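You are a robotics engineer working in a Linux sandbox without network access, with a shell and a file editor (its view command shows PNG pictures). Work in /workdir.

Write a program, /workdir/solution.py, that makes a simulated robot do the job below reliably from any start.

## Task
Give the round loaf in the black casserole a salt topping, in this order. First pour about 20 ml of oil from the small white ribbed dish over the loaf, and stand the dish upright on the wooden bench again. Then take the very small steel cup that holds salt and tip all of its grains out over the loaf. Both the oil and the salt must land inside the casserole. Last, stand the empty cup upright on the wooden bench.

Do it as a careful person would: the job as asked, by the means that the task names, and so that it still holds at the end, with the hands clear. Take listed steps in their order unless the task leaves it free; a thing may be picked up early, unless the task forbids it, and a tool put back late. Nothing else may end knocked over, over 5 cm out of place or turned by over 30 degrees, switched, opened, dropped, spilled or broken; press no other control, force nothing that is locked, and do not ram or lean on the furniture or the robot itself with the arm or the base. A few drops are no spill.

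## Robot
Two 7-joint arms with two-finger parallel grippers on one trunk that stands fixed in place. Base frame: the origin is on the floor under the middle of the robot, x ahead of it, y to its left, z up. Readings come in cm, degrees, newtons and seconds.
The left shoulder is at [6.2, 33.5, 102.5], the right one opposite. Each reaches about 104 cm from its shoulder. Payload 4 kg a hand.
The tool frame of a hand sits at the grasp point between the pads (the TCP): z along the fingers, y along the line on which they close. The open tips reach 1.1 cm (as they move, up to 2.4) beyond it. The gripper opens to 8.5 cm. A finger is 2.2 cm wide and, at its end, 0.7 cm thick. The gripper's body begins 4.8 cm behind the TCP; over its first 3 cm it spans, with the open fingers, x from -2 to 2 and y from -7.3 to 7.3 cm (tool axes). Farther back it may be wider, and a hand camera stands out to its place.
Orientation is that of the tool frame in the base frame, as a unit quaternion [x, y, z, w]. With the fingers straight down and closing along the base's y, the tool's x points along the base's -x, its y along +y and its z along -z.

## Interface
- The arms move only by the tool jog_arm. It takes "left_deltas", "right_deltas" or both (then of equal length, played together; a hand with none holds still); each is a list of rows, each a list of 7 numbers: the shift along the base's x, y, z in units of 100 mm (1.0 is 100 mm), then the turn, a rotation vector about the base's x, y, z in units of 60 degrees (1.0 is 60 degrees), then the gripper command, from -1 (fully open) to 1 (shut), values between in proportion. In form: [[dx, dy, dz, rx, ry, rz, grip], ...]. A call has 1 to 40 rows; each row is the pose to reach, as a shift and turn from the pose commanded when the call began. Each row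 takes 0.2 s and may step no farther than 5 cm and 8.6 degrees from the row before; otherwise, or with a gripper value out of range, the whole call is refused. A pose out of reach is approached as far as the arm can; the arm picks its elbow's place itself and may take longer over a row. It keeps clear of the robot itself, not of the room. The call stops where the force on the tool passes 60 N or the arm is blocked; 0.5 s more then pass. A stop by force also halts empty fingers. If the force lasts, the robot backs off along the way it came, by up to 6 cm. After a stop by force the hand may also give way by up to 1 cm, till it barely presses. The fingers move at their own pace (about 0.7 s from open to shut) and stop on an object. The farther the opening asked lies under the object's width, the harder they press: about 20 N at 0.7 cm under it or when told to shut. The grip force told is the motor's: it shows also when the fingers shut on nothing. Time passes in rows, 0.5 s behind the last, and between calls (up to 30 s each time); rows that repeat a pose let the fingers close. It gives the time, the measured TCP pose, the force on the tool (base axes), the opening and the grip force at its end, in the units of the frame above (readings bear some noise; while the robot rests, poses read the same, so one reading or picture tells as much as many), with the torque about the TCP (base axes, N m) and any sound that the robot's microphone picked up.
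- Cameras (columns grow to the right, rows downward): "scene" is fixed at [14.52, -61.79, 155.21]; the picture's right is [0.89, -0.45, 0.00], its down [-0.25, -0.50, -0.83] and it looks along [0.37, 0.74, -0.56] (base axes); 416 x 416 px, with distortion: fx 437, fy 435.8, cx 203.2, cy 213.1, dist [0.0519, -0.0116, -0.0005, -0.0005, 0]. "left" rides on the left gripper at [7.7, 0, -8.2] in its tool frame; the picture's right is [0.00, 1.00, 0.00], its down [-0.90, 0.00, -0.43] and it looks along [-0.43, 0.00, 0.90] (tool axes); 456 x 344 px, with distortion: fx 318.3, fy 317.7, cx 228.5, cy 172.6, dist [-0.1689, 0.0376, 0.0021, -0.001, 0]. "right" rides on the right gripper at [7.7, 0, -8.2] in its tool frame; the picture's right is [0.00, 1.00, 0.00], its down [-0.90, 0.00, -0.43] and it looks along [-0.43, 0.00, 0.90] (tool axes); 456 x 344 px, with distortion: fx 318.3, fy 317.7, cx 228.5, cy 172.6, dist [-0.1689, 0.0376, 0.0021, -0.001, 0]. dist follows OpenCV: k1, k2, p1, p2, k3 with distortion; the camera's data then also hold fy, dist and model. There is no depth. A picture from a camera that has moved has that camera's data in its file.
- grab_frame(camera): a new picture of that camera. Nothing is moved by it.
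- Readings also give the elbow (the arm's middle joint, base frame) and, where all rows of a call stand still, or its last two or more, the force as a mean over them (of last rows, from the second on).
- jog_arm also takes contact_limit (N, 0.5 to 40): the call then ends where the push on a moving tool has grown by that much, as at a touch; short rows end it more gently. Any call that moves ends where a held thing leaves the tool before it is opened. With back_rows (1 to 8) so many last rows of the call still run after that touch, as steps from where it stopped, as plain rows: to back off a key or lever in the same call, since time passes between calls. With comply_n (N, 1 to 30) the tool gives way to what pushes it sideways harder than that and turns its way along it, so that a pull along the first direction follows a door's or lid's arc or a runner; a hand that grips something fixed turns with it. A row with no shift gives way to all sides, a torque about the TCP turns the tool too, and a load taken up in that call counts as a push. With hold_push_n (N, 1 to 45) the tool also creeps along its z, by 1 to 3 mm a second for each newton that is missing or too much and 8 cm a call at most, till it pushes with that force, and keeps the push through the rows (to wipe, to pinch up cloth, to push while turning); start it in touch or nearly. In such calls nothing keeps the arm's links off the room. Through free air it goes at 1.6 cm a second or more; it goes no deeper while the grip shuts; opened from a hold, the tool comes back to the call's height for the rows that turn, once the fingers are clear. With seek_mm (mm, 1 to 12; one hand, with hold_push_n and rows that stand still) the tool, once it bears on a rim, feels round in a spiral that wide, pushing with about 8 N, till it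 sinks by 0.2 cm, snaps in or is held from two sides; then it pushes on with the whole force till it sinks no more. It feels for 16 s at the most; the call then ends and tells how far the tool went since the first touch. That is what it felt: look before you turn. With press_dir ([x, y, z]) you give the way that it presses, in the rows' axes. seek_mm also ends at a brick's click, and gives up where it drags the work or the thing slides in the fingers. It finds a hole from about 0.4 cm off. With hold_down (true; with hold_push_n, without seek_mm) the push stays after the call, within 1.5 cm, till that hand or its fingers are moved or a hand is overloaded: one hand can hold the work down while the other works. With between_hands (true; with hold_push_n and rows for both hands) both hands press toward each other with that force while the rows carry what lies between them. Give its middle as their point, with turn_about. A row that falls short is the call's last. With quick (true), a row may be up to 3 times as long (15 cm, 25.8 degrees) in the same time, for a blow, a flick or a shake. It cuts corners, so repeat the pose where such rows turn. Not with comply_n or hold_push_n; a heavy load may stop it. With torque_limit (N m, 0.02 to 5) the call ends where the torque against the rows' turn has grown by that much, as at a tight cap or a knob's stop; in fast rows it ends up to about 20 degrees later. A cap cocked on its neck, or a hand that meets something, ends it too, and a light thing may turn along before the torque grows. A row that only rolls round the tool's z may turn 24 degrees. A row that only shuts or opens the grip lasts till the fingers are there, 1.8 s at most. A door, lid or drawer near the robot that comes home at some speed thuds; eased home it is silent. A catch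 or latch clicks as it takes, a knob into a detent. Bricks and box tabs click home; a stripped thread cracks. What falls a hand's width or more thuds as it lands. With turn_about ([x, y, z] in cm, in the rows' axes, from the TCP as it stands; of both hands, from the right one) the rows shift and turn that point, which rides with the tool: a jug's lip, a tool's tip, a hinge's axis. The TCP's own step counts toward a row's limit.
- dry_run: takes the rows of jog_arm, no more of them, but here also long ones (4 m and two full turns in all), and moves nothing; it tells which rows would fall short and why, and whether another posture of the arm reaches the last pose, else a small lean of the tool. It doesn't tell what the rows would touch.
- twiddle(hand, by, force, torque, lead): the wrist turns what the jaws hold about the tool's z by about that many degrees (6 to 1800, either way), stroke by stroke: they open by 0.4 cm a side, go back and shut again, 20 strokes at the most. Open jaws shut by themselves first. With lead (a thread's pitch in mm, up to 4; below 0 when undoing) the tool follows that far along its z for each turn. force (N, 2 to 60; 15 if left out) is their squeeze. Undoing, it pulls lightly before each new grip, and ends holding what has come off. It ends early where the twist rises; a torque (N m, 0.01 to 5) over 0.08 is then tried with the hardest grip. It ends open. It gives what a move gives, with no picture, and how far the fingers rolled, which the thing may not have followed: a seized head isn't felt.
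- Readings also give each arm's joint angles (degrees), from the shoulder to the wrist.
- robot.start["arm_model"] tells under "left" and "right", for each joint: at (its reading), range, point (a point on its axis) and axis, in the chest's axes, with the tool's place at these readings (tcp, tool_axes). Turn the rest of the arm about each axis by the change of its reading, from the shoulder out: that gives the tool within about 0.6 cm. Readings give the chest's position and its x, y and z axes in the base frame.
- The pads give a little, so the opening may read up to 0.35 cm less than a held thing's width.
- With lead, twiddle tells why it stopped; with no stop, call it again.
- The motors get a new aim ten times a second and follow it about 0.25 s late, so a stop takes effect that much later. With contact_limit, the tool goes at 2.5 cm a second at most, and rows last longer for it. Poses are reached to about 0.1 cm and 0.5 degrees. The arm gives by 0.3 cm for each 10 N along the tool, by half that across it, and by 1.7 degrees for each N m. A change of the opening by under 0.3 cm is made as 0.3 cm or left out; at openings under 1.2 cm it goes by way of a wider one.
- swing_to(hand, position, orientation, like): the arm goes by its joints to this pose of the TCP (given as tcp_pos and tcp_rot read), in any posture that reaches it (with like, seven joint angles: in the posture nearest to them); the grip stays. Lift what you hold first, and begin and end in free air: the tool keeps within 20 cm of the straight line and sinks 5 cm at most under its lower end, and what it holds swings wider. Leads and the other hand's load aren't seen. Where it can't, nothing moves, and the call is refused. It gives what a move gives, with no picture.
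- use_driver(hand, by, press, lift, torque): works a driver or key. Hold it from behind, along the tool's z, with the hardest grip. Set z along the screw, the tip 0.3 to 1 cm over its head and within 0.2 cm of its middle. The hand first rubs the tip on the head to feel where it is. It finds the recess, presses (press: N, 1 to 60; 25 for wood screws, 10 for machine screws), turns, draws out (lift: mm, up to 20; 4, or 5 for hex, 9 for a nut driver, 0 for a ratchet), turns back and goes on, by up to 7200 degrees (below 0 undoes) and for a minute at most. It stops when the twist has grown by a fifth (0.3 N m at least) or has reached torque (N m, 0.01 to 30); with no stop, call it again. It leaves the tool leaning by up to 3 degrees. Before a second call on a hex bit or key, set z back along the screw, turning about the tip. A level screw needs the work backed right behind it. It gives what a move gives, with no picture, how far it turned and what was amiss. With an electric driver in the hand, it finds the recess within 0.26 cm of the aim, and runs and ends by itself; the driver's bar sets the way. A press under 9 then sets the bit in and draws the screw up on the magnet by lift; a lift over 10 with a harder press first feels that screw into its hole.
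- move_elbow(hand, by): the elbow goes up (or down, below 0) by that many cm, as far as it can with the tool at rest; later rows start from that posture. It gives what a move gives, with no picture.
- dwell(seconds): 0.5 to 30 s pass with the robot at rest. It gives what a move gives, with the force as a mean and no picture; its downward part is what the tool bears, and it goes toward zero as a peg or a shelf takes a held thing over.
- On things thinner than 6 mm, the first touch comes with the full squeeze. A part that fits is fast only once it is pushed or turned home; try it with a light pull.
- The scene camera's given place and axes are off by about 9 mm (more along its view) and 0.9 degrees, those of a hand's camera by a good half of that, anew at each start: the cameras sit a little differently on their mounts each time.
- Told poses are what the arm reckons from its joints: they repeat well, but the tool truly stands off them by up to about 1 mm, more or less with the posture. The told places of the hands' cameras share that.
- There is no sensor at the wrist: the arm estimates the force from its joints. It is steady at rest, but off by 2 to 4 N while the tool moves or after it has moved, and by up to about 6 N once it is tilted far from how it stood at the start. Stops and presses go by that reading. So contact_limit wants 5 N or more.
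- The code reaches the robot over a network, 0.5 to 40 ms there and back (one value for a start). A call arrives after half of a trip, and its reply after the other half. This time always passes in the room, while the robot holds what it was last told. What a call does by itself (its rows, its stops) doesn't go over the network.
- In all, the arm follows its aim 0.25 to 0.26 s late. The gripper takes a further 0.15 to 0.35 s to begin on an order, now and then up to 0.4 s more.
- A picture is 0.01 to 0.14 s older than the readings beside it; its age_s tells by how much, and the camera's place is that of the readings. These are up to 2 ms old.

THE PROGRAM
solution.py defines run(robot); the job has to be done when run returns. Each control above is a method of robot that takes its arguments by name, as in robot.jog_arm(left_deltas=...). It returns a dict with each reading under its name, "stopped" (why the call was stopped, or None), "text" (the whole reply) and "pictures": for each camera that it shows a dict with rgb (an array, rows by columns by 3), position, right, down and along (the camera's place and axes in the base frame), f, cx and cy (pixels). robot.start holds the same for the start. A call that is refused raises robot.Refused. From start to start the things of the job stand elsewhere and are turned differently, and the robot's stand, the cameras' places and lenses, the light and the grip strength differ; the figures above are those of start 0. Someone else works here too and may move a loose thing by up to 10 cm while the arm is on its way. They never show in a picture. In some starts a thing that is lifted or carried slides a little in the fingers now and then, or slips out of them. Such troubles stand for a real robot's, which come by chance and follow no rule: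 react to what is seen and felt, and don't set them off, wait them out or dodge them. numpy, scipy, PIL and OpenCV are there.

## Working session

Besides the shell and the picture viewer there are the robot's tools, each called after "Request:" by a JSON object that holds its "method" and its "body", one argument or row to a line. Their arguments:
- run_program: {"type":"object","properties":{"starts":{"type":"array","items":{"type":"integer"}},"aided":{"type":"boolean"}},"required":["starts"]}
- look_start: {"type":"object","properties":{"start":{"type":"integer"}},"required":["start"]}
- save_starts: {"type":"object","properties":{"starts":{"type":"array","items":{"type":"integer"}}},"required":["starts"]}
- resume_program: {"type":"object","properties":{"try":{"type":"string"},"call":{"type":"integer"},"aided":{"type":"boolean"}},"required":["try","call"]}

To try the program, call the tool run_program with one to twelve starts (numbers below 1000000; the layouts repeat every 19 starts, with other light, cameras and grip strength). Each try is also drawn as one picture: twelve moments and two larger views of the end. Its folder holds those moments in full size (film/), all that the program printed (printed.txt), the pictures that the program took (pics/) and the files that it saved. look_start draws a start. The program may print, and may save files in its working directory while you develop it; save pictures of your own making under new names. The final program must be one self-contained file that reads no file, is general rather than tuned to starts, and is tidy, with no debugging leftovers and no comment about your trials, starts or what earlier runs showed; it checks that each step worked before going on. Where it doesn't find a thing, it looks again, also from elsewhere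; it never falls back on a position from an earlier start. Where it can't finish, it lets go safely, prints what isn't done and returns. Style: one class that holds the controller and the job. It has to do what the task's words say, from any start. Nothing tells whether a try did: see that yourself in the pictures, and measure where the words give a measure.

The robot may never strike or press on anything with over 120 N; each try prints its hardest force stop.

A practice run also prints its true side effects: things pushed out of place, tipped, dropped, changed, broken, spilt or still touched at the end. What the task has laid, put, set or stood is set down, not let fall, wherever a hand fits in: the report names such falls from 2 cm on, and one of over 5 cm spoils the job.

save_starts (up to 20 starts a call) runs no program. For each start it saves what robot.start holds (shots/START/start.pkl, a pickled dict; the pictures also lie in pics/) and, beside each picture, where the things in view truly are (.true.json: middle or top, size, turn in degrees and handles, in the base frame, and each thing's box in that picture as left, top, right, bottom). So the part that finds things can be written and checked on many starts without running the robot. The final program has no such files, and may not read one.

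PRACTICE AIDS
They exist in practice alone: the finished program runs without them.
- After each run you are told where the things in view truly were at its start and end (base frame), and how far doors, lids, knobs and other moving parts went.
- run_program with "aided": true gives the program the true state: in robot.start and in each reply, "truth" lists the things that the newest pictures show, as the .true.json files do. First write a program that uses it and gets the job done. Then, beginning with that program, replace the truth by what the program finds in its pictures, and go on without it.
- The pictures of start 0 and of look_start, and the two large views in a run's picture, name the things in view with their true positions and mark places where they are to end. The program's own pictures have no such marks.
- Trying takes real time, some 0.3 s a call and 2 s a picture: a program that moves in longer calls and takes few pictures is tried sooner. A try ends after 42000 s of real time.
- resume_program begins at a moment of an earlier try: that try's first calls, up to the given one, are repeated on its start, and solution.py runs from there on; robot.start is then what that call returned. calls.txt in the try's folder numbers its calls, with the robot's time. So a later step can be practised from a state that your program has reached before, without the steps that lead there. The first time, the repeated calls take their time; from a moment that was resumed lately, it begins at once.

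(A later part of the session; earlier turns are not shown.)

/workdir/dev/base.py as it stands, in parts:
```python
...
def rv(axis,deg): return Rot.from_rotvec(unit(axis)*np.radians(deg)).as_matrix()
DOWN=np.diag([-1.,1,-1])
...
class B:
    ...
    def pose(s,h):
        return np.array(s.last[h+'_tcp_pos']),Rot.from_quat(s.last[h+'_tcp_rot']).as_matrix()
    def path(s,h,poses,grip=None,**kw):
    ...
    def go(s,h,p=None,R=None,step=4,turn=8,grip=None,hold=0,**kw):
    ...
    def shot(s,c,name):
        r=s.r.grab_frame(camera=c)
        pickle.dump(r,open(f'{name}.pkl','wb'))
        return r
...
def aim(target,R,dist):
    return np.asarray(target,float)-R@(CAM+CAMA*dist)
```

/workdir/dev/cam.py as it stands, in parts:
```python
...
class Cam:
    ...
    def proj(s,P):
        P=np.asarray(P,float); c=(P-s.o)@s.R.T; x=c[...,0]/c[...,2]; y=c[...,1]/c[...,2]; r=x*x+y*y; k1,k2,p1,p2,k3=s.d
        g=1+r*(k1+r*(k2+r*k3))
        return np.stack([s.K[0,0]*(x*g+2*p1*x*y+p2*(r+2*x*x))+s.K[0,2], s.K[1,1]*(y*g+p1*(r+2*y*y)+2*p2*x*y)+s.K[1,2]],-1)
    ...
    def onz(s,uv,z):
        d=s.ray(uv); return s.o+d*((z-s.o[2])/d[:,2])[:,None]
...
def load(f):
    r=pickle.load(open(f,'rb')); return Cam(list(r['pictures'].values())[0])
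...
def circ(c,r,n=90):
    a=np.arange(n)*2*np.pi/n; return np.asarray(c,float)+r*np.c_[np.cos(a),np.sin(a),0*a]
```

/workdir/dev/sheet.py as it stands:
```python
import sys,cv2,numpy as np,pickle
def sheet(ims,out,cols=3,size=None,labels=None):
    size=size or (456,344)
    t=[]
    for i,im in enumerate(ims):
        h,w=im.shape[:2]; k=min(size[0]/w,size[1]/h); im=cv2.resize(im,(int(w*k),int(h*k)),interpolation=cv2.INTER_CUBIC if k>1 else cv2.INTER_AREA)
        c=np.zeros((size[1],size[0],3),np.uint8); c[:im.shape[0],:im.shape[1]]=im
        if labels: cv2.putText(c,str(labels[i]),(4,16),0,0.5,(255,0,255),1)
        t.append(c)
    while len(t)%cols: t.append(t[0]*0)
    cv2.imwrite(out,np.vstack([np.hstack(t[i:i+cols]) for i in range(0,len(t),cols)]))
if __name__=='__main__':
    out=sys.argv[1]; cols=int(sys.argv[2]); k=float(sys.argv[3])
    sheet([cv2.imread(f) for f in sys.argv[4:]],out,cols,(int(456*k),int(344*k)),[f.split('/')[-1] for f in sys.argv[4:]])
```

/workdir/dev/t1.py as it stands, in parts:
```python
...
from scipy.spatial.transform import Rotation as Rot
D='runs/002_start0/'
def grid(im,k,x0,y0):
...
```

View /workdir/dev/v.png

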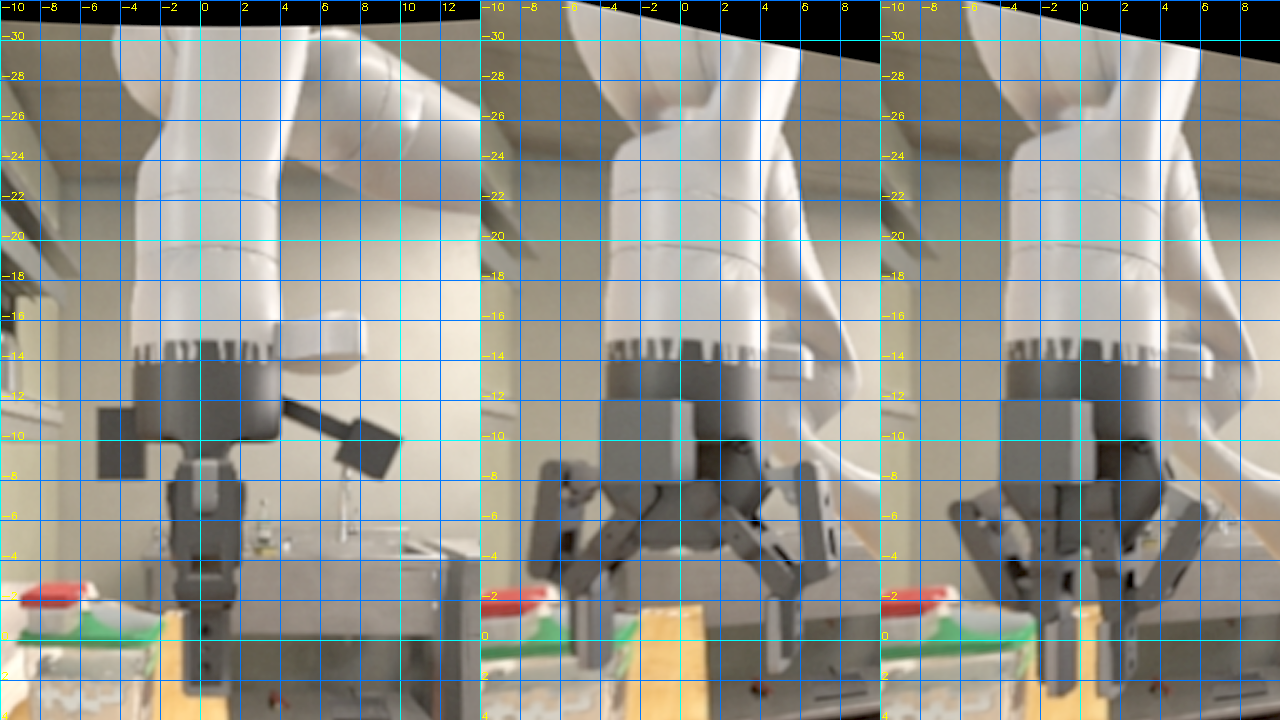

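View /workdir/dev/v2.png

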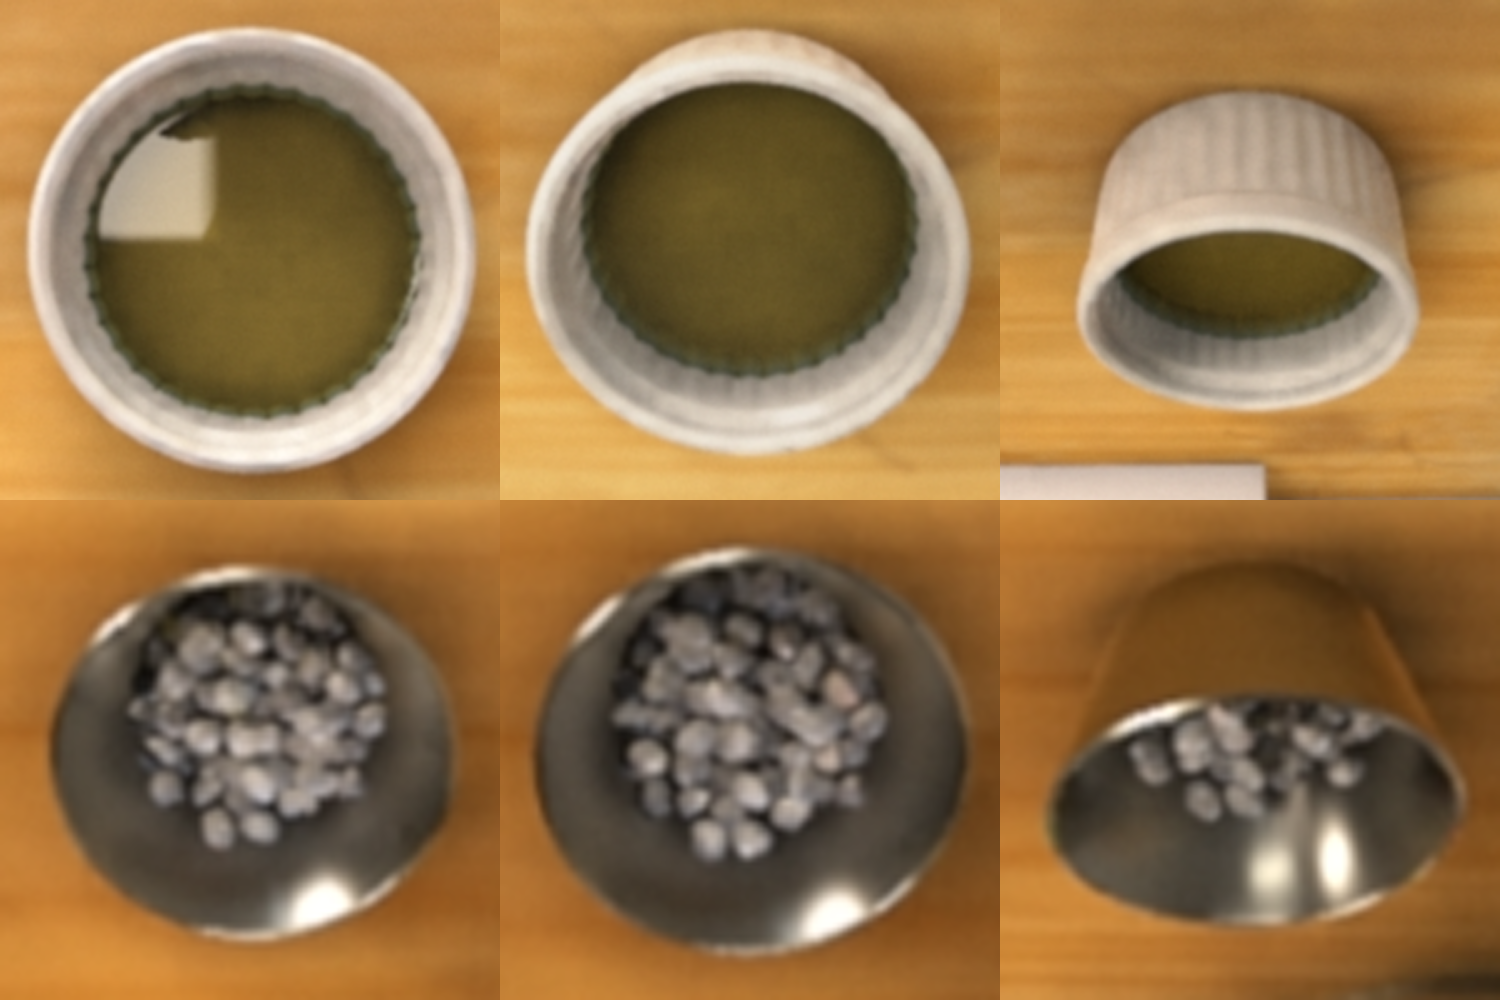

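```bash
cd /workdir; cat > dev/t2.py <<'E'
import sys; sys.path.insert(0,'dev')
from cam import *
from scipy.optimize import least_squares
from scipy.ndimage import map_coordinates, gaussian_filter1d
from scipy.spatial.transform import Rotation as Rot
D='runs/002_start0/'
def samp(im,uv): return np.stack([map_coordinates(im[...,k].astype(float),[uv[...,1],uv[...,0]],order=1,mode='nearest') for k in range(3)],-1)
def edges(c,ctr,r,w,feat,sign,keep=None):
    a=np.arange(120)*2*np.pi/120; t=np.linspace(-w,w,61)
    P=np.array(ctr)+ (r+t)[None,:,None]*np.c_[np.cos(a),np.sin(a),0*a][:,None,:]
    uv=c.proj(P); f=feat(samp(c.rgb,uv)); g=sign*gaussian_filter1d(f,2.5,axis=1,order=1)
    j=g.argmax(1); e=uv[np.arange(120),j]
    if keep is not None: e=e[keep(np.degrees(a))]
    return e
sat=lambda s:(s[...,0]-s[...,2])/(s[...,0]+s[...,2]+10)
lum=lambda s:s.mean(-1)
blue=lambda s:s[...,2]
C={n:load(D+n+'.pkl') for n in ('d0','d1','d2','d3')}
far=lambda lim:(lambda a:np.abs((a+180)%360-180)<lim)
E={}
for n,lim in(('d0',100),('d1',181),('d2',110),('d3',90)):
    E[n,'rim']=edges(C[n],[51.4,-25.1,91.45],4.45,.9,sat,1,far(lim))
    E[n,'oil']=edges(C[n],[51.4,-25.1,89.3],3.6,1.0,blue,1,far({'d0':181,'d1':181,'d2':110,'d3':50}[n]))
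def cams(x):
    import copy
    o={}
    for n,c in C.items():
        k=copy.copy(c); k.o=c.o+x[:3]@c.R; k.R=Rot.from_rotvec(np.radians(x[3:6])).as_matrix()@c.R; o[n]=k
    return o
def res(x):
    K=cams(x); r=[x[:3]/.4*0.03,x[3:6]/.4*0.03,[(x[8]-91.45)*10,(x[6]-51.4)*3,(x[7]+25.1)*3]]
    for (n,w),e in E.items():
        z,rad=(x[8],x[9]) if w=='rim' else (x[10],x[11])
        P=K[n].onz(e,z); r.append(np.linalg.norm(P[:,:2]-x[6:8],axis=1)-rad)
    return np.concatenate(r)
s=least_squares(res,[0,0,0,0,0,0,51.4,-25.1,91.45,4.45,89.3,3.6],loss='soft_l1',f_scale=.03); print(np.round(s.x,3),np.median(np.abs(s.fun)))
K=cams(s.x); x=s.x; ims=[]
for n,(u,v) in (('d1',(225,165)),('d2',(225,165)),('d3',(225,115))):
    im=cv2.resize(C[n].rgb[v-100:v+100,u-100:u+100],(500,500),interpolation=cv2.INTER_CUBIC)
    for z,r,col in((x[8],x[9],(255,0,0)),(x[10],x[11],(0,255,255)),(91.5,4.05,(0,0,255)),(87.1,3.85,(0,160,0)),(90.6,4.3,(255,0,255)),(90.6,3.8,(255,255,0))):
        for p in (K[n].proj(circ([x[6],x[7],z],r,48))-[u-100,v-100]+.5)*2.5-.5: cv2.circle(im,(int(round(p[0])),int(round(p[1]))),1,col,-1)
    ims.append(im)
cv2.imwrite('dev/v.png',np.hstack(ims)[:,:,::-1])
E
python3 dev/t2.py
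```

```text
[ 2.8300e-01  2.5200e-01  7.2600e-01  2.5900e-01  6.0000e-02 -7.9200e-01
  5.1198e+01 -2.5100e+01  9.1450e+01  4.5160e+00  8.9272e+01  3.7720e+00] 0.041096630493116626
```

View /workdir/dev/v.png

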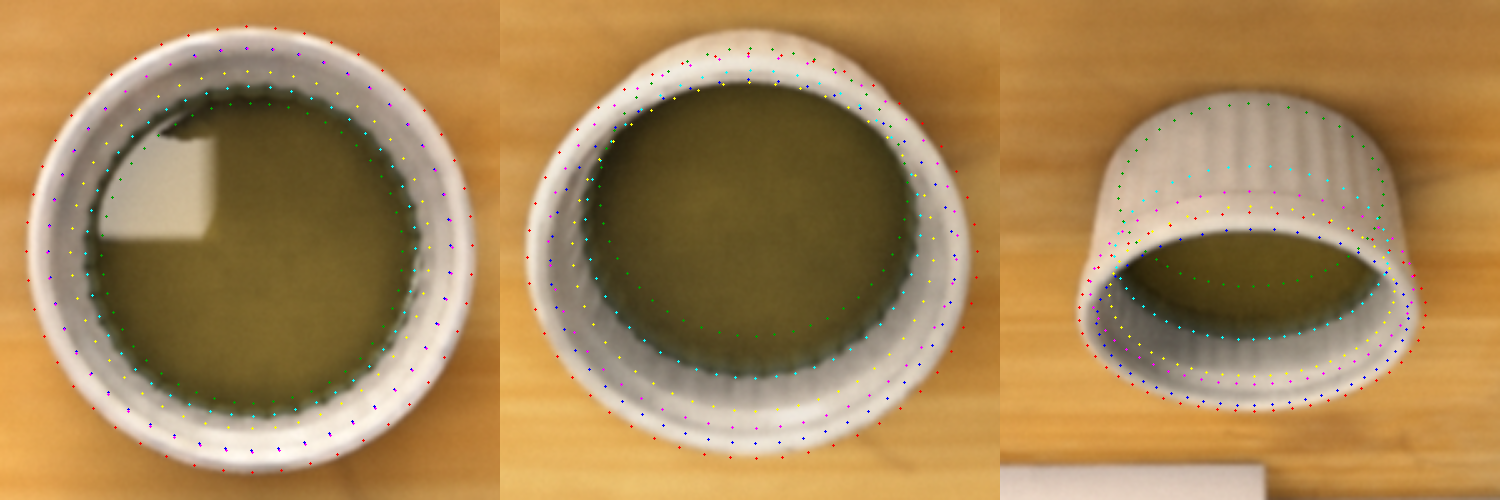

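```bash
cd /workdir; cat > dev/e2.py <<'E'
def tr(r,name):
    for t in r['truth']:
        if t['name']==name: return t
def run(robot):
    b=B(robot)
    dish=np.array([51.4,-25.1,91.6])
    # calibration views
    i=0
    for yaw in (0,-90,-180):
        for lean in (20,-10):
            R=rv([0,0,1],yaw)@rv([0,1,0],lean)@DOWN
            b.go('right',aim(dish,R,17),R); b.shot('right',f'k{i}'); i+=1
    R=rv([0,0,1],-90)@DOWN
    g=dish+[4.2,0,0.8]
    b.go('right',g+[0,0,5],R,grip=0.2,hold=2); b.shot('right','a0')
    b.go('right',g,R,step=1,contact_limit=8); b.shot('right','a1')
    print(robot.dwell(seconds=3)['text'])
    b.go('right',grip=1,hold=3); print(b.last['right_grip_force']); print(tr(b.shot('right','a2'),'oil dish'))
    b.go('right',g+[0,0,2],R,step=0.5); print(tr(b.shot('right','a3'),'oil dish'))
    for k in range(3):
        r=robot.dwell(seconds=3); print(r['right_force'],r['right_wrist_torque'])
    b.go('right',g+[0,0,14],R,step=1.5)
    lip=np.array([57,2,102.5]); off=np.array([8.4,0,0.8])
    b.go('right',lip+off+[0,0,3],R,step=1.5)
    RL=rv([1,0,0],-40)@rv([0,1,0],-15)@DOWN
    b.go('left',aim([57,2,99],RL,28),RL)
    b.go('right',lip+off,R,step=1); print(tr(b.shot('right','a4'),'oil dish')); b.shot('left','l0')
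    def tilt(a0,a1,st=2):
        n=int(np.ceil(abs(a1-a0)/st))
        b.path('right',[(lip+rv([0,1,0],-a)@off,rv([0,1,0],-a)@R) for a in np.linspace(a0,a1,n+1)[1:]])
    def w(tag):
        r=robot.dwell(seconds=4); print(tag,r['right_force'],r['right_wrist_torque'],r['clock'])
    tilt(0,15); tilt(15,0); w('up'); b.shot('right','u0')
    for a in (24,28,32,36,40):
        tilt(0,a-6,3); tilt(a-6,a,1); print(tr(b.shot('left',f'l{a}'),'oil dish')); b.shot('right',f'r{a}'); w(a); w(a); b.shot('left',f'm{a}')
        tilt(a,0,3); w('up'); b.shot('right',f'u{a}')
E
cat dev/base.py dev/e2.py > solution.py
```

```text
(no output)
```

Request:
{"method": "run_program", "body": {
  "starts": [0],
  "aided": true
}}

```text
start 0: the program crashed; ended at 46 s after 31 calls; force stops 0; side effects: oil dish is still touched; picture: runs/003_start0/film.png
truly, at the start (base frame, cm): oil dish middle [51.4, -25.1, 89.3], turned -65.0 degrees; casserole middle [57.0, 2.0, 92.6], turned 0.0 degrees; steel measuring cup middle [49.9, 26.3, 88.5], turned -107.0 degrees; jar lid middle [50.4, 37.0, 102.7], turned -90.0 degrees; cream mug middle [61.0, 35.4, 102.5], turned 100.0 degrees; wide starter jar middle [50.4, 37.0, 95.2], turned -90.0 degrees; sourdough loaf middle [56.9, 2.0, 91.0]; small ribbed bowl lid middle [63.6, 31.9, 96.9], turned -90.0 degrees
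truly, at the end (base frame, cm): oil dish middle [59.6, -3.2, 103.0], turned -66.0 degrees; casserole middle [57.0, 2.0, 92.6], turned 0.0 degrees; steel measuring cup middle [49.9, 26.3, 88.5], turned -107.0 degrees; sourdough loaf middle [56.9, 2.0, 91.0]; process poster board middle [79.7, -4.4, 123.0], turned -90.0 degrees; jar lid middle [50.4, 37.0, 102.7], turned -90.0 degrees; cream mug middle [61.0, 35.4, 102.5], turned 100.0 degrees; small ribbed bowl lid middle [63.6, 31.9, 96.9], turned -90.0 degrees; wide starter jar middle [50.4, 37.0, 95.2], turned -90.0 degrees; small ribbed bowl middle [63.6, 31.9, 92.2], turned -90.0 degrees; recipe sign middle [76.6, -37.7, 104.0], turned -90.0 degrees
angles: [7.8, 32.3, -1.6, 85.8, 0.8, 61.8, 80.6]
right_elbow: [28.3, -30.51, 138.09]
chest position: [0.0, -0.0, 102.49]
chest axes: [[1.0, 0.0, 0.0], [0.0, 1.0, 0.0], [0.0, 0.0, 1.0]]
right err [0.02 0.   0.15] 0.58 [8.7, 32.5, -0.1, 85.2, -0.1, 62.6, 80.9] [1.8, -1.1, 2.5] [0.07, 0.54, 0.0] 0.61 23.7
19.4
{'name': 'oil dish', 'centre': [51.6, -25.0, 89.3], 'size': [9.0, 8.8, 4.6], 'yaw': -66.0, 'tilt': 1, 'foot_top_z': [87.0, 91.7]}
right err [-0.03 -0.03 -0.1 ] 0.5 [8.6, 30.8, -0.4, 84.4, 0.1, 64.4, 81.2] [0.3, -0.5, -3.2] [0.17, 0.13, -0.01] 0.56 25.0
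{'name': 'oil dish', 'centre': [51.6, -25.1, 90.9], 'size': [9.0, 8.8, 4.6], 'yaw': -66.0, 'tilt': 4, 'foot_top_z': [88.2, 93.6]}
[0.4, -0.6, -3.3] [0.18, 0.14, -0.01]
[0.4, -0.6, -3.2] [0.19, 0.14, 0.0]
[0.5, -0.6, -3.3] [0.18, 0.17, -0.01]
right err [-0.03  0.03  0.06] 0.23 [8.4, 26.7, -0.9, 68.1, 0.5, 85.2, 80.8] [0.7, 1.0, -2.3] [-0.16, -0.04, -0.15] 0.56 37.9
right err [-1.86 -5.28  0.  ] 0.16 [27.2, 61.1, -1.0, 1.5, 1.0, 117.3, 62.9] [1.3, -1.5, -2.5] [0.27, 0.14, -0.14] 0.56 42.2
left err [-0.01  0.02  0.  ] 0.41 [-50.5, 16.7, -67.5, 101.5, -24.3, 48.5, 174.2] [1.2, -0.1, -1.7] [0.09, 0.09, -0.26] 8.51 45.3
right err [-1.81 -5.26  3.04] 0.27 [27.2, 61.2, -0.9, 1.2, 1.0, 117.4, 62.9] [0.8, -1.9, -2.7] [0.25, 0.02, -0.12] 0.56 46.0
{'name': 'oil dish', 'centre': [59.6, -3.2, 103.0], 'size': [9.0, 8.8, 4.6], 'yaw': -66.0, 'tilt': 4, 'foot_top_z': [100.3, 105.7]}
Traceback (most recent call last):
  File "solution.py", line 73, in run
    tilt(0,15); tilt(15,0); w('up'); b.shot('right','u0')
    ~~~~^^^^^^
  File "solution.py", line 70, in tilt
    b.path('right',[(lip+rv([0,1,0],-a)@off,rv([0,1,0],-a)@R) for a in np.linspace(a0,a1,n+1)[1:]])
    ~~~~~~^^^^^^^^^^^^^^^^^^^^^^^^^^^^^^^^^^^^^^^^^^^^^^^^^^^^^^^^^^^^^^^^^^^^^^^^^^^^^^^^^^^^^^^^^
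  File "solution.py", line 18, in path
    s.last=s.r.jog_arm(**{h+'_deltas':[[float(x) for x in r] for r in rows]},**kw)
           ~~~~~~~~~~~^^^^^^^^^^^^^^^^^^^^^^^^^^^^^^^^^^^^^^^^^^^^^^^^^^^^^^^^^^^^
Refused: row 1 steps farther than a row can; nothing moved
```

```bash
cd /workdir; grep err runs/003_start0/printed.txt | head -9; python3 dev/sheet.py dev/v.png 4 0.8 $(ls runs/003_start0/pics/*.png | grep -v 000_)
```

```text
right err [-0.    0.03  0.01] 0.17 [6.8, 42.8, -1.4, 58.5, -2.0, 98.6, 171.9] [0.1, -0.8, 0.8] [0.18, 0.19, -0.22] 8.51 2.3
right err [-0.05 -0.03  0.05] 0.13 [9.4, 16.1, -2.3, 99.7, 3.3, 54.5, 166.7] [1.4, -0.6, -0.1] [0.08, 0.35, -0.05] 8.51 3.8
right err [ 0.06 -0.04  0.01] 0.22 [0.9, 24.5, 11.7, 91.2, -26.0, 70.5, 110.1] [0.8, 0.3, -1.0] [0.05, 0.14, -0.06] 8.51 6.7
right err [-0.01  0.04 -0.05] 0.21 [29.5, 26.1, 19.0, 85.8, 1.5, 71.6, 77.4] [0.3, -0.4, 0.4] [0.16, 0.35, -0.04] 8.51 8.2
right err [-0.04 -0.03 -0.03] 0.25 [46.0, 9.5, 37.7, 114.5, -4.2, 38.4, -6.9] [1.0, -0.8, 0.6] [0.32, 0.12, -0.11] 8.51 11.1
right err [0.08 0.05 0.03] 0.49 [21.2, 32.4, 21.4, 75.4, -11.3, 84.2, 0.4] [0.2, 0.0, 2.0] [0.02, 0.18, -0.26] 8.51 12.4
right err [-0.03 -0.01  0.02] 0.4 [8.3, 29.6, -1.1, 80.4, 0.9, 70.2, 80.5] [0.6, 1.3, -1.2] [-0.17, 0.2, 0.08] 3.39 15.8
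right err [ 0.01 -0.01 -0.1 ] 0.23 [7.8, 32.3, -1.6, 85.8, 0.8, 61.9, 80.6] [1.0, -0.7, 0.3] [0.1, 0.22, 0.06] 3.39 18.3
right err [0.02 0.   0.15] 0.58 [8.7, 32.5, -0.1, 85.2, -0.1, 62.6, 80.9] [1.8, -1.1, 2.5] [0.07, 0.54, 0.0] 0.61 23.7
```

View /workdir/dev/v.png

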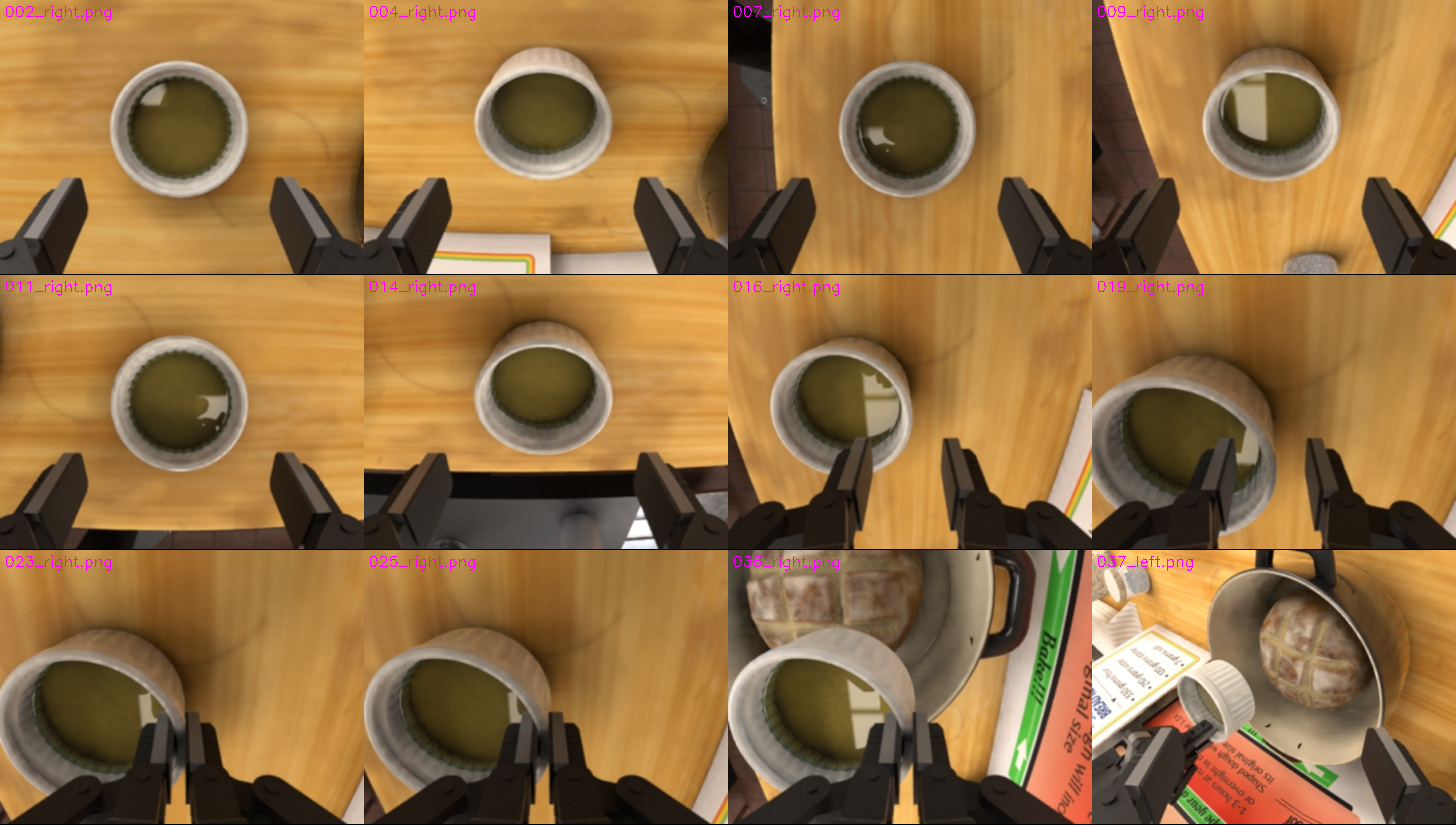

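```bash
cd /workdir; cat > dev/t3.py <<'E'
import sys,copy; sys.path.insert(0,'dev')
from cam import *
from scipy.optimize import least_squares
from scipy.ndimage import map_coordinates, gaussian_filter1d
from scipy.spatial.transform import Rotation as Rot
np.set_printoptions(suppress=True,linewidth=170)
def samp(im,uv): return np.stack([map_coordinates(im[...,k].astype(float),[uv[...,1],uv[...,0]],order=1,mode='nearest') for k in range(3)],-1)
A=np.arange(120)*2*np.pi/120; U=np.c_[np.cos(A),np.sin(A),0*A]
def edges(c,ctr,r,w,feat,sign,lim):
    t=np.linspace(-w,w,61)
    P=np.array(ctr)+ (r+t)[None,:,None]*U[:,None,:]
    uv=c.proj(P); f=feat(samp(c.rgb,uv)); g=sign*gaussian_filter1d(f,2.5,axis=1,order=1)
    j=g.argmax(1); e=uv[np.arange(120),j]
    v=np.array(ctr)-c.o; v/=np.linalg.norm(v)
    return e[U@v>lim]
blue=lambda s:s[...,2]
C={n:load('runs/002_start0/'+n+'.pkl') for n in ('d0','d1','d2','d3')}
C.update({f'k{i}':load(f'runs/003_start0/k{i}.pkl') for i in range(6)})
def cams(x):
    o={}
    for n,c in C.items():
        k=copy.copy(c); k.o=c.o+x[:3]@c.R; k.R=Rot.from_rotvec(np.radians(x[3:6])).as_matrix()@c.R; o[n]=k
    return o
x=np.array([0,0,0,0,0,0,51.4,-25.1,91.4,4.25,0.2,89.3,3.7,0,0])
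def torus(k,e,x):
    P=k.onz(e,x[8]); d=P-k.o; d/=np.linalg.norm(d,axis=1)[:,None]
    q=P[:,:2]-x[6:8]; rho=np.linalg.norm(q,axis=1); u=q/rho[:,None]
    dr=(d[:,:2]*u).sum(1); cs=np.abs(d[:,2])/np.hypot(dr,d[:,2])
    a=np.arctan2(q[:,1],q[:,0])
    return (rho-x[9]-x[13]*np.cos(2*a)-x[14]*np.sin(2*a))*cs-x[10]
for it,w in enumerate((.8,.4,.25,.2)):
    K=cams(x); E={}
    for n in C:
        E[n,'rim']=edges(K[n],x[6:9],x[9]+x[10],w,blue,-1,-.15)
        E[n,'oil']=edges(K[n],[*x[6:8],x[11]],x[12],w+.2,blue,1,-.2 if n!='d3' else .6)
    def res(x):
        K=cams(x); r=[x[:3]/.4*0.03,x[3:6]/.4*0.03]
        for (n,w),e in E.items():
            if w=='rim': r.append(torus(K[n],e,x))
            else: r.append(0.3*(np.linalg.norm(K[n].onz(e,x[11])[:,:2]-x[6:8],axis=1)-x[12]))
        return np.concatenate(r)
    s=least_squares(res,x,loss='soft_l1',f_scale=.02); x=s.x; print(np.round(x,3),np.median(np.abs(s.fun)))
K=cams(x); np.save('dev/cal0.npy',x)
for n in C: print(n,np.round(np.median(torus(K[n],E[n,'rim'],x)),3),np.round(np.std(torus(K[n],E[n,'rim'],x)),3),np.round(np.median(np.linalg.norm(K[n].onz(E[n,'oil'],x[11])[:,:2]-x[6:8],axis=1)),3))
# unwrap the inner wall on r=3.75 for the oblique views, and top views on the rim plane
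ims=[]
for n in('d1','k0','k2','k1','k3','k5','d3'):
    a=np.linspace(0,2*np.pi,1200); z=np.linspace(93,87,120)
    P=np.stack([x[6]+3.72*np.cos(a)[None]+0*z[:,None],x[7]+3.72*np.sin(a)[None]+0*z[:,None],z[:,None]+0*a[None]],-1)
    im=samp(C[n].rgb,K[n].proj(P)).astype(np.uint8).copy()
    for zz in range(88,93): cv2.line(im,(0,int((93-zz)*20)),(25,int((93-zz)*20)),(255,0,0)); cv2.putText(im,str(zz),(28,int((93-zz)*20)+4),0,.35,(255,0,0))
    ims.append(im)
cv2.imwrite('dev/v.png',np.vstack(ims)[:,:,::-1])
E
python3 dev/t3.py
```

```text
[  0.267   0.274   0.97    0.617  -0.058  -1.374  51.378 -25.073  91.151   3.721   0.74   89.386   3.721  -0.023   0.02 ] 0.015365530959848828
[  0.245   0.257   0.744   0.783  -0.136  -1.793  51.379 -25.079  91.638   4.765  -0.314  89.416   3.76   -0.012   0.033] 0.015007975524077042
[  0.268   0.286   0.876   0.669  -0.078  -1.514  51.381 -25.078  91.252   3.936   0.549  89.407   3.737  -0.014   0.03 ] 0.013794684875043118
[  0.247   0.259   0.774   0.776  -0.131  -1.81   51.379 -25.077  91.591   4.766  -0.309  89.416   3.755  -0.011   0.029] 0.014163458850107967
d0 0.006 0.025 3.739
d1 0.023 0.036 3.778
d2 -0.046 0.065 3.708
d3 -0.007 0.032 3.779
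k0 0.017 0.015 3.782
k1 0.014 0.025 3.78
k2 -0.015 0.017 3.754
k3 -0.002 0.023 3.733
k4 -0.016 0.027 3.754
k5 0.007 0.017 3.738
```

View /workdir/dev/v.png

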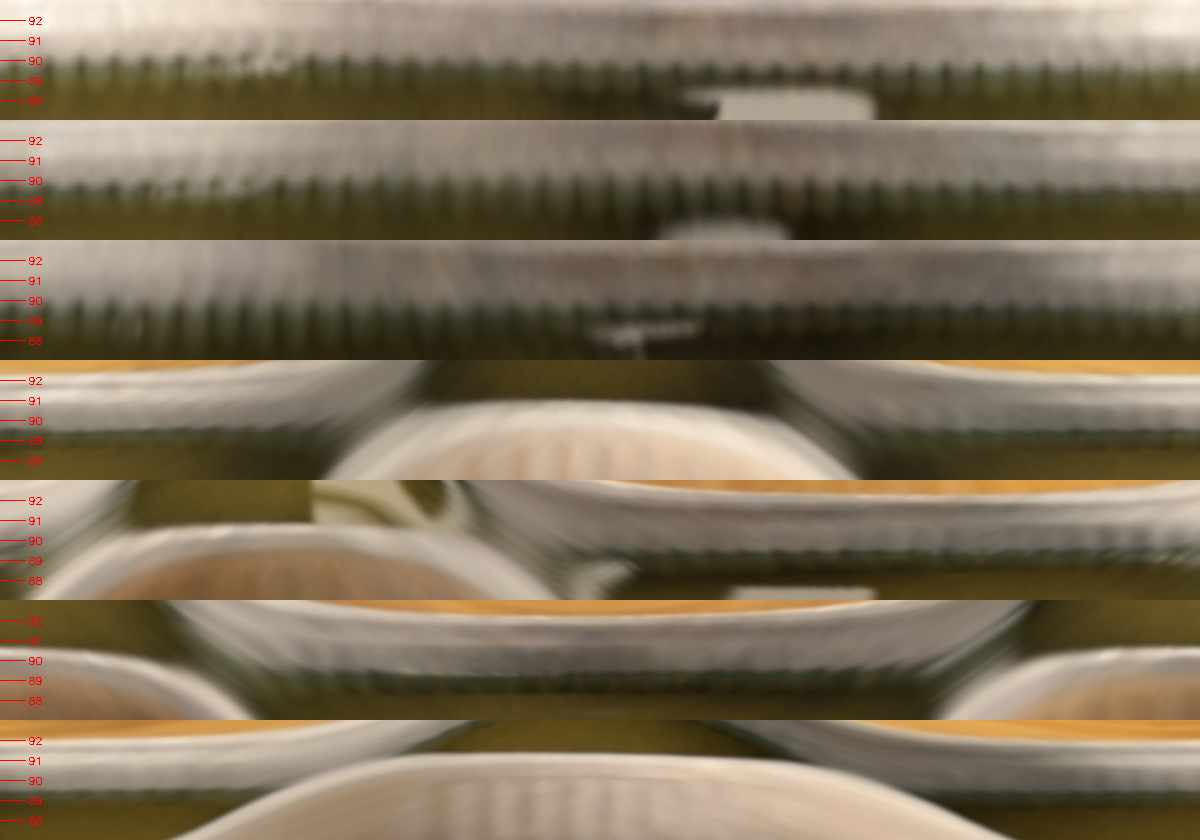

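```bash
cd /workdir; cat >> dev/base.py <<'E'
Z=np.array([0,0,1.])
def hd(az): return np.array([np.cos(np.radians(az)),np.sin(np.radians(az)),0])
def frame(az,lean,roll=0):
    t=hd(az); c,s=np.cos(np.radians(lean)),np.sin(np.radians(lean))
    x=t*c+Z*s; z=t*s-Z*c
    return np.c_[x,np.cross(z,x),z]@rv([0,0,1],roll)
def tr(r,name):
    for t in r['truth']:
        if t['name']==name: return {k:t[k] for k in('centre','yaw','tilt','foot_top_z')}
def rows_of(b,h,poses):
    p0,R0=b.pose(h)
    return [[float(x) for x in [*((p-p0)/10),*(np.degrees(Rot.from_matrix(R@R0.T).as_rotvec())/60),b.grip[h]]] for p,R in poses]
E
cat > dev/e3.py <<'E'
def run(robot):
    b=B(robot)
    dish=np.array([51.4,-25.1,91.6]); az=10; be=20
    R=frame(az,be); c=hd(az-90)
    g=dish-4.2*c+[0,0,-1.75]-R@[-1.1,0,2.4]; g-= hd(az)*((g+R@[0,0,1.6]-dish)@hd(az))
    r=robot.dry_run(right_deltas=rows_of(b,'right',[(np.array([48,-20,110]),frame(90,0)),(g+[0,0,5],R),(g,R),(g+[25,25,12],R),(g+[45,25,12],R)])); print(r)
    b.go('right',[48,-20,110],frame(90,0))
    b.go('right',g+[0,0,5],R,grip=0.2,hold=2); b.shot('right','a0')
    b.go('right',g,R,step=1,contact_limit=8); b.shot('right','a1')
    b.go('right',grip=1,hold=3); print(b.last['right_grip_force']); print(tr(b.shot('right','a2'),'oil dish'))
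    b.go('right',g+[0,0,2],R,step=0.5); print(tr(b.shot('right','a3'),'oil dish'))
    b.go('right',g+[0,0,14],R,step=1.5)
    lip=np.array([57,2,102.5]); Y=rv(Z,25); off=Y@(g-dish-4.2*c); R=Y@R; ax=np.cross(Z,Y@c)
    b.go('right',lip+off+[0,0,2],R,step=1.5,turn=4)
    RL=rv([1,0,0],-45)@rv([0,1,0],-15)@DOWN
    b.go('left',aim([57,0,99],RL,32),RL)
    b.go('right',lip+off,R,step=1); print(tr(b.shot('right','a4'),'oil dish')); b.shot('left','l0')
    def tilt(a0,a1,st=2):
        n=int(np.ceil(abs(a1-a0)/st))
        b.path('right',[(lip+rv(ax,a)@off,rv(ax,a)@R) for a in np.linspace(a0,a1,n+1)[1:]])
    def w(tag,s=4):
        r=robot.dwell(seconds=s); print(tag,r['right_force'],r['right_wrist_torque'],r['clock'],r['right_tcp_rot'],r['right_joint angles'],[k for k in r if 'sound' in k or 'hear' in k])
    for a in (24,27,30,33,36):
        tilt(0,a-6,3); tilt(a-6,a,1); print(tr(b.shot('left',f'l{a}'),'oil dish')); b.shot('right',f'r{a}'); w(a,3); b.shot('left',f'm{a}'); w(a,5); b.shot('left',f'n{a}')
        tilt(a,0,3); w('up',2); print(tr(b.shot('right',f'u{a}'),'oil dish'))
E
cat dev/base.py dev/e3.py > solution.py
```

```text
(no output)
```

Request:
{"method": "run_program", "body": {
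  "starts": [0],
  "aided": true
}}

```text
start 0: the program ran to its end; ended at 115 s after 71 calls; force stops 0; side effects: oil dish is still touched; picture: runs/004_start0/film.png
truly, at the start (base frame, cm): oil dish middle [51.4, -25.1, 89.3], turned -65.0 degrees; casserole middle [57.0, 2.0, 92.6], turned 0.0 degrees; steel measuring cup middle [49.9, 26.3, 88.5], turned -107.0 degrees; jar lid middle [50.4, 37.0, 102.7], turned -90.0 degrees; cream mug middle [61.0, 35.4, 102.5], turned 100.0 degrees; wide starter jar middle [50.4, 37.0, 95.2], turned -90.0 degrees; sourdough loaf middle [56.9, 2.0, 91.0]; small ribbed bowl lid middle [63.6, 31.9, 96.9], turned -90.0 degrees
truly, at the end (base frame, cm): oil dish middle [54.8, 6.0, 99.4], turned -40.0 degrees; casserole middle [57.0, 2.0, 92.6], turned 0.0 degrees; steel measuring cup middle [49.9, 26.3, 88.5], turned -107.0 degrees; sourdough loaf middle [56.9, 2.0, 91.0]; jar lid middle [50.4, 37.0, 102.7], turned -90.0 degrees; small ribbed bowl lid middle [63.6, 31.9, 96.9], turned -90.0 degrees; small ribbed bowl middle [63.6, 31.9, 92.2], turned -90.0 degrees; wide starter jar middle [50.4, 37.0, 95.2], turned -90.0 degrees; process poster board middle [79.7, -4.4, 123.0], turned -90.0 degrees
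31.0, 28.4, 2.8, 72.8, -29.1, 62.7, 11.7] []
24 [1.1, -1.4, -2.8] [0.37, 0.3, 0.02] 37.2 [0.93, 0.254, 0.102, -0.244] [31.0, 28.4, 2.8, 72.8, -29.1, 62.7, 11.7] []
up [4.1, -2.3, -2.5] [0.71, 0.57, 0.08] 41.8 [0.939, 0.298, 0.162, -0.057] [50.1, 29.4, 12.0, 73.0, -5.5, 58.4, -3.4] []
{'centre': [54.5, 5.7, 99.9], 'yaw': -39.0, 'tilt': 5, 'foot_top_z': [97.1, 102.6]}
{'centre': [54.1, 6.3, 102.1], 'yaw': -37.0, 'tilt': 31, 'foot_top_z': [97.1, 107.1]}
27 [2.0, 0.1, -3.7] [0.23, 0.38, 0.09] 49.1 [0.925, 0.247, 0.093, -0.272] [28.6, 28.6, 2.3, 73.3, -33.2, 63.7, 14.4] []
27 [1.9, 0.2, -3.7] [0.21, 0.38, 0.08] 54.6 [0.925, 0.247, 0.093, -0.272] [28.6, 28.6, 2.3, 73.3, -33.2, 63.7, 14.4] []
up [3.1, -1.6, -1.3] [0.42, 0.67, 0.13] 59.4 [0.939, 0.298, 0.161, -0.056] [50.6, 29.5, 12.8, 72.9, -5.9, 58.6, -3.1] []
{'centre': [54.6, 5.8, 99.8], 'yaw': -39.0, 'tilt': 6, 'foot_top_z': [96.9, 102.6]}
{'centre': [54.2, 6.4, 102.5], 'yaw': -36.0, 'tilt': 34, 'foot_top_z': [97.3, 107.6]}
30 [1.3, -0.5, -1.9] [0.09, 0.28, 0.03] 67.1 [0.921, 0.245, 0.082, -0.292] [25.9, 29.5, 0.4, 72.2, -35.0, 65.4, 15.5] []
30 [1.3, -0.6, -1.9] [0.09, 0.28, 0.03] 72.6 [0.921, 0.245, 0.082, -0.292] [25.9, 29.5, 0.4, 72.2, -35.0, 65.4, 15.5] []
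up [1.8, -1.3, -2.8] [0.33, 0.19, 0.12] 77.8 [0.94, 0.296, 0.161, -0.056] [50.2, 29.6, 12.0, 72.9, -5.3, 58.5, -3.8] []
{'centre': [54.6, 5.8, 99.7], 'yaw': -39.0, 'tilt': 6, 'foot_top_z': [96.8, 102.6]}
{'centre': [54.1, 6.4, 102.6], 'yaw': -36.0, 'tilt': 37, 'foot_top_z': [97.3, 107.9]}
33 [-0.6, 0.1, -2.3] [0.13, 0.23, -0.11] 85.3 [0.916, 0.237, 0.07, -0.316] [24.0, 30.2, 0.3, 71.9, -38.3, 67.2, 17.2] []
33 [-0.6, 0.1, -2.2] [0.14, 0.24, -0.1] 90.9 [0.916, 0.237, 0.07, -0.316] [24.0, 30.2, 0.3, 71.9, -38.3, 67.2, 17.2] []
up [2.4, -1.5, -1.0] [0.5, 0.44, 0.05] 96.1 [0.938, 0.298, 0.165, -0.058] [50.6, 29.2, 12.7, 73.6, -5.8, 57.8, -3.1] []
{'centre': [54.7, 5.8, 99.7], 'yaw': -39.0, 'tilt': 6, 'foot_top_z': [96.8, 102.7]}
{'centre': [54.2, 6.3, 102.9], 'yaw': -35.0, 'tilt': 40, 'foot_top_z': [97.5, 108.4]}
36 [0.1, 0.3, -3.5] [0.14, 0.2, -0.01] 103.8 [0.909, 0.232, 0.066, -0.339] [21.2, 30.5, -1.8, 72.4, -40.4, 67.5, 18.8] []
36 [0.0, 0.2, -3.5] [0.14, 0.19, -0.01] 109.3 [0.909, 0.232, 0.066, -0.339] [21.2, 30.5, -1.8, 72.4, -40.4, 67.5, 18.8] []
up [3.2, -2.2, -2.1] [0.32, 0.45, 0.0] 114.8 [0.939, 0.297, 0.164, -0.059] [50.0, 29.2, 11.7, 73.6, -5.3, 57.6, -3.7] []
{'centre': [54.8, 6.0, 99.4], 'yaw': -40.0, 'tilt': 11, 'foot_top_z': [96.1, 102.8]}
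```

```bash
cd /workdir; head -24 runs/004_start0/printed.txt | cut -c1-700; cat > dev/ps.py <<'E'
import sys; sys.path.insert(0,'dev')
from cam import *; from sheet import sheet
d=sys.argv[1]; cols=int(sys.argv[2]); k=float(sys.argv[3]); N=sys.argv[4:]
sheet([load(f'{d}/{n}.pkl').rgb[:,:,::-1] for n in N],'dev/v.png',cols,(int(456*k),int(344*k)),N)
E
python3 dev/ps.py runs/004_start0 4 0.8 a1 a3 a4 u24 u27 u30 u33 u36 r24 r30 r36 l0 l30 l33 m33 l36
```

```text
{'stopped': None, 'text': 'right hand would fall short: row 4, 5 (row 4: joint 4 at its end (1 is at the shoulder); short by 1.4 cm and 0.0 degrees; no clear posture reaches the last pose from here)', 'right hand would fall short': 'row 4, 5 (row 4: joint 4 at its end (1 is at the shoulder); short by 1.4 cm and 0.0 degrees; no clear posture reaches the last pose from here)', 'truth': [{'name': 'oil dish', 'centre': [51.4, -25.1, 89.3], 'size': [9.0, 8.8, 4.6], 'yaw': -65.0, 'tilt': 0, 'foot_top_z': [87.0, 91.6]}, {'name': 'casserole', 'centre': [57.0, 2.0, 92.6], 'size': [30.8, 24.3, 11.1], 'yaw': 0.0, 'tilt': 0, 'foot_top_z': [87.0, 98.1], 'handles': [[71.5, 2.0, 96.5], [42.5, 2.0, 96.5]]},
right err [ 0.05 -0.06 -0.03] 0.3 [24.2, 17.2, 10.4, 76.2, -3.1, 86.7, 75.7] [0.4, -0.8, 0.0] [0.24, 0.12, -0.07] 8.51 3.0
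right err [-0.1   0.04  0.04] 0.43 [37.0, 12.1, 24.9, 111.7, -6.9, 37.4, 1.5] [1.7, -0.3, -0.8] [0.14, 0.2, 0.17] 3.39 6.1
right err [ 0.05  0.01 -0.05] 0.24 [34.4, 17.2, 22.5, 116.3, -10.8, 28.4, 4.6] [0.4, -1.6, 0.2] [0.26, 0.17, -0.02] 3.39 8.7
right err [-0.03 -0.04  0.12] 0.37 [34.9, 17.1, 22.9, 116.2, -10.2, 28.6, 3.9] [0.3, -2.0, 1.1] [0.24, 0.26, -0.33] 0.67 10.6
20.0
{'centre': [51.4, -25.0, 89.3], 'yaw': -64.0, 'tilt': 0, 'foot_top_z': [87.0, 91.6]}
right err [ 0.01  0.05 -0.04] 0.38 [35.3, 15.0, 23.3, 114.7, -9.1, 31.7, 3.5] [0.8, -1.8, -2.4] [0.54, 0.37, 0.05] 0.64 11.9
{'centre': [51.5, -24.8, 90.9], 'yaw': -64.0, 'tilt': 4, 'foot_top_z': [88.2, 93.6]}
right err [-0.02  0.02  0.06] 0.32 [38.2, 6.5, 24.7, 100.0, -1.8, 54.1, -3.5] [0.3, -0.2, -2.6] [0.2, 0.25, -0.05] 0.64 14.2
right err [ 0.04 -0.02 -0.14] 0.26 [51.3, 29.0, 13.4, 70.4, -5.3, 61.6, -4.0] [0.9, -0.3, -3.0] [0.25, 0.23, 0.05] 0.64 18.8
left err [-0.19 -0.04  0.14] 0.23 [-53.9, 57.0, -117.8, 106.4, 46.3, 56.1, 109.0] [-2.4, 1.6, 1.0] [-0.1, -0.02, -0.42] 8.56 23.8
right err [-0.06  0.02  0.17] 0.23 [51.3, 29.3, 13.1, 73.1, -5.2, 58.4, -3.8] [2.4, -1.2, -2.7] [0.43, 0.39, 0.17] 0.64 24.7
{'centre': [54.4, 5.7, 100.0], 'yaw': -39.0, 'tilt': 4, 'foot_top_z': [97.3, 102.8]}
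{'centre': [54.1, 6.3, 101.9], 'yaw': -38.0, 'tilt': 27, 'foot_top_z': [97.3, 106.6]}
24 [1.1, -1.4, -2.9] [0.37, 0.3, 0.01] 31.6 [0.93, 0.254, 0.102, -0.244] [31.0, 28.4, 2.8, 72.8, -29.1, 62.7, 11.7] []
24 [1.1, -1.4, -2.8] [0.37, 0.3, 0.02] 37.2 [0.93, 0.254, 0.102, -0.244] [31.0, 28.4, 2.8, 72.8, -29.1, 62.7, 11.7] []
up [4.1, -2.3, -2.5] [0.71, 0.57, 0.08] 41.8 [0.939, 0.298, 0.162, -0.057] [50.1, 29.4, 12.0, 73.0, -5.5, 58.4, -3.4] []
{'centre': [54.5, 5.7, 99.9], 'yaw': -39.0, 'tilt': 5, 'foot_top_z': [97.1, 102.6]}
{'centre': [54.1, 6.3, 102.1], 'yaw': -37.0, 'tilt': 31, 'foot_top_z': [97.1, 107.1]}
27 [2.0, 0.1, -3.7] [0.23, 0.38, 0.09] 49.1 [0.925, 0.247, 0.093, -0.272] [28.6, 28.6, 2.3, 73.3, -33.2, 63.7, 14.4] []
27 [1.9, 0.2, -3.7] [0.21, 0.38, 0.08] 54.6 [0.925, 0.247, 0.093, -0.272] [28.6, 28.6, 2.3, 73.3, -33.2, 63.7, 14.4] []
up [3.1, -1.6, -1.3] [0.42, 0.67, 0.13] 59.4 [0.939, 0.298, 0.161, -0.056] [50.6, 29.5, 12.8, 72.9, -5.9, 58.6, -3.1] []
{'centre': [54.6, 5.8, 99.8], 'yaw': -39.0, 'tilt': 6, 'foot_top_z': [96.9, 102.6]}
```

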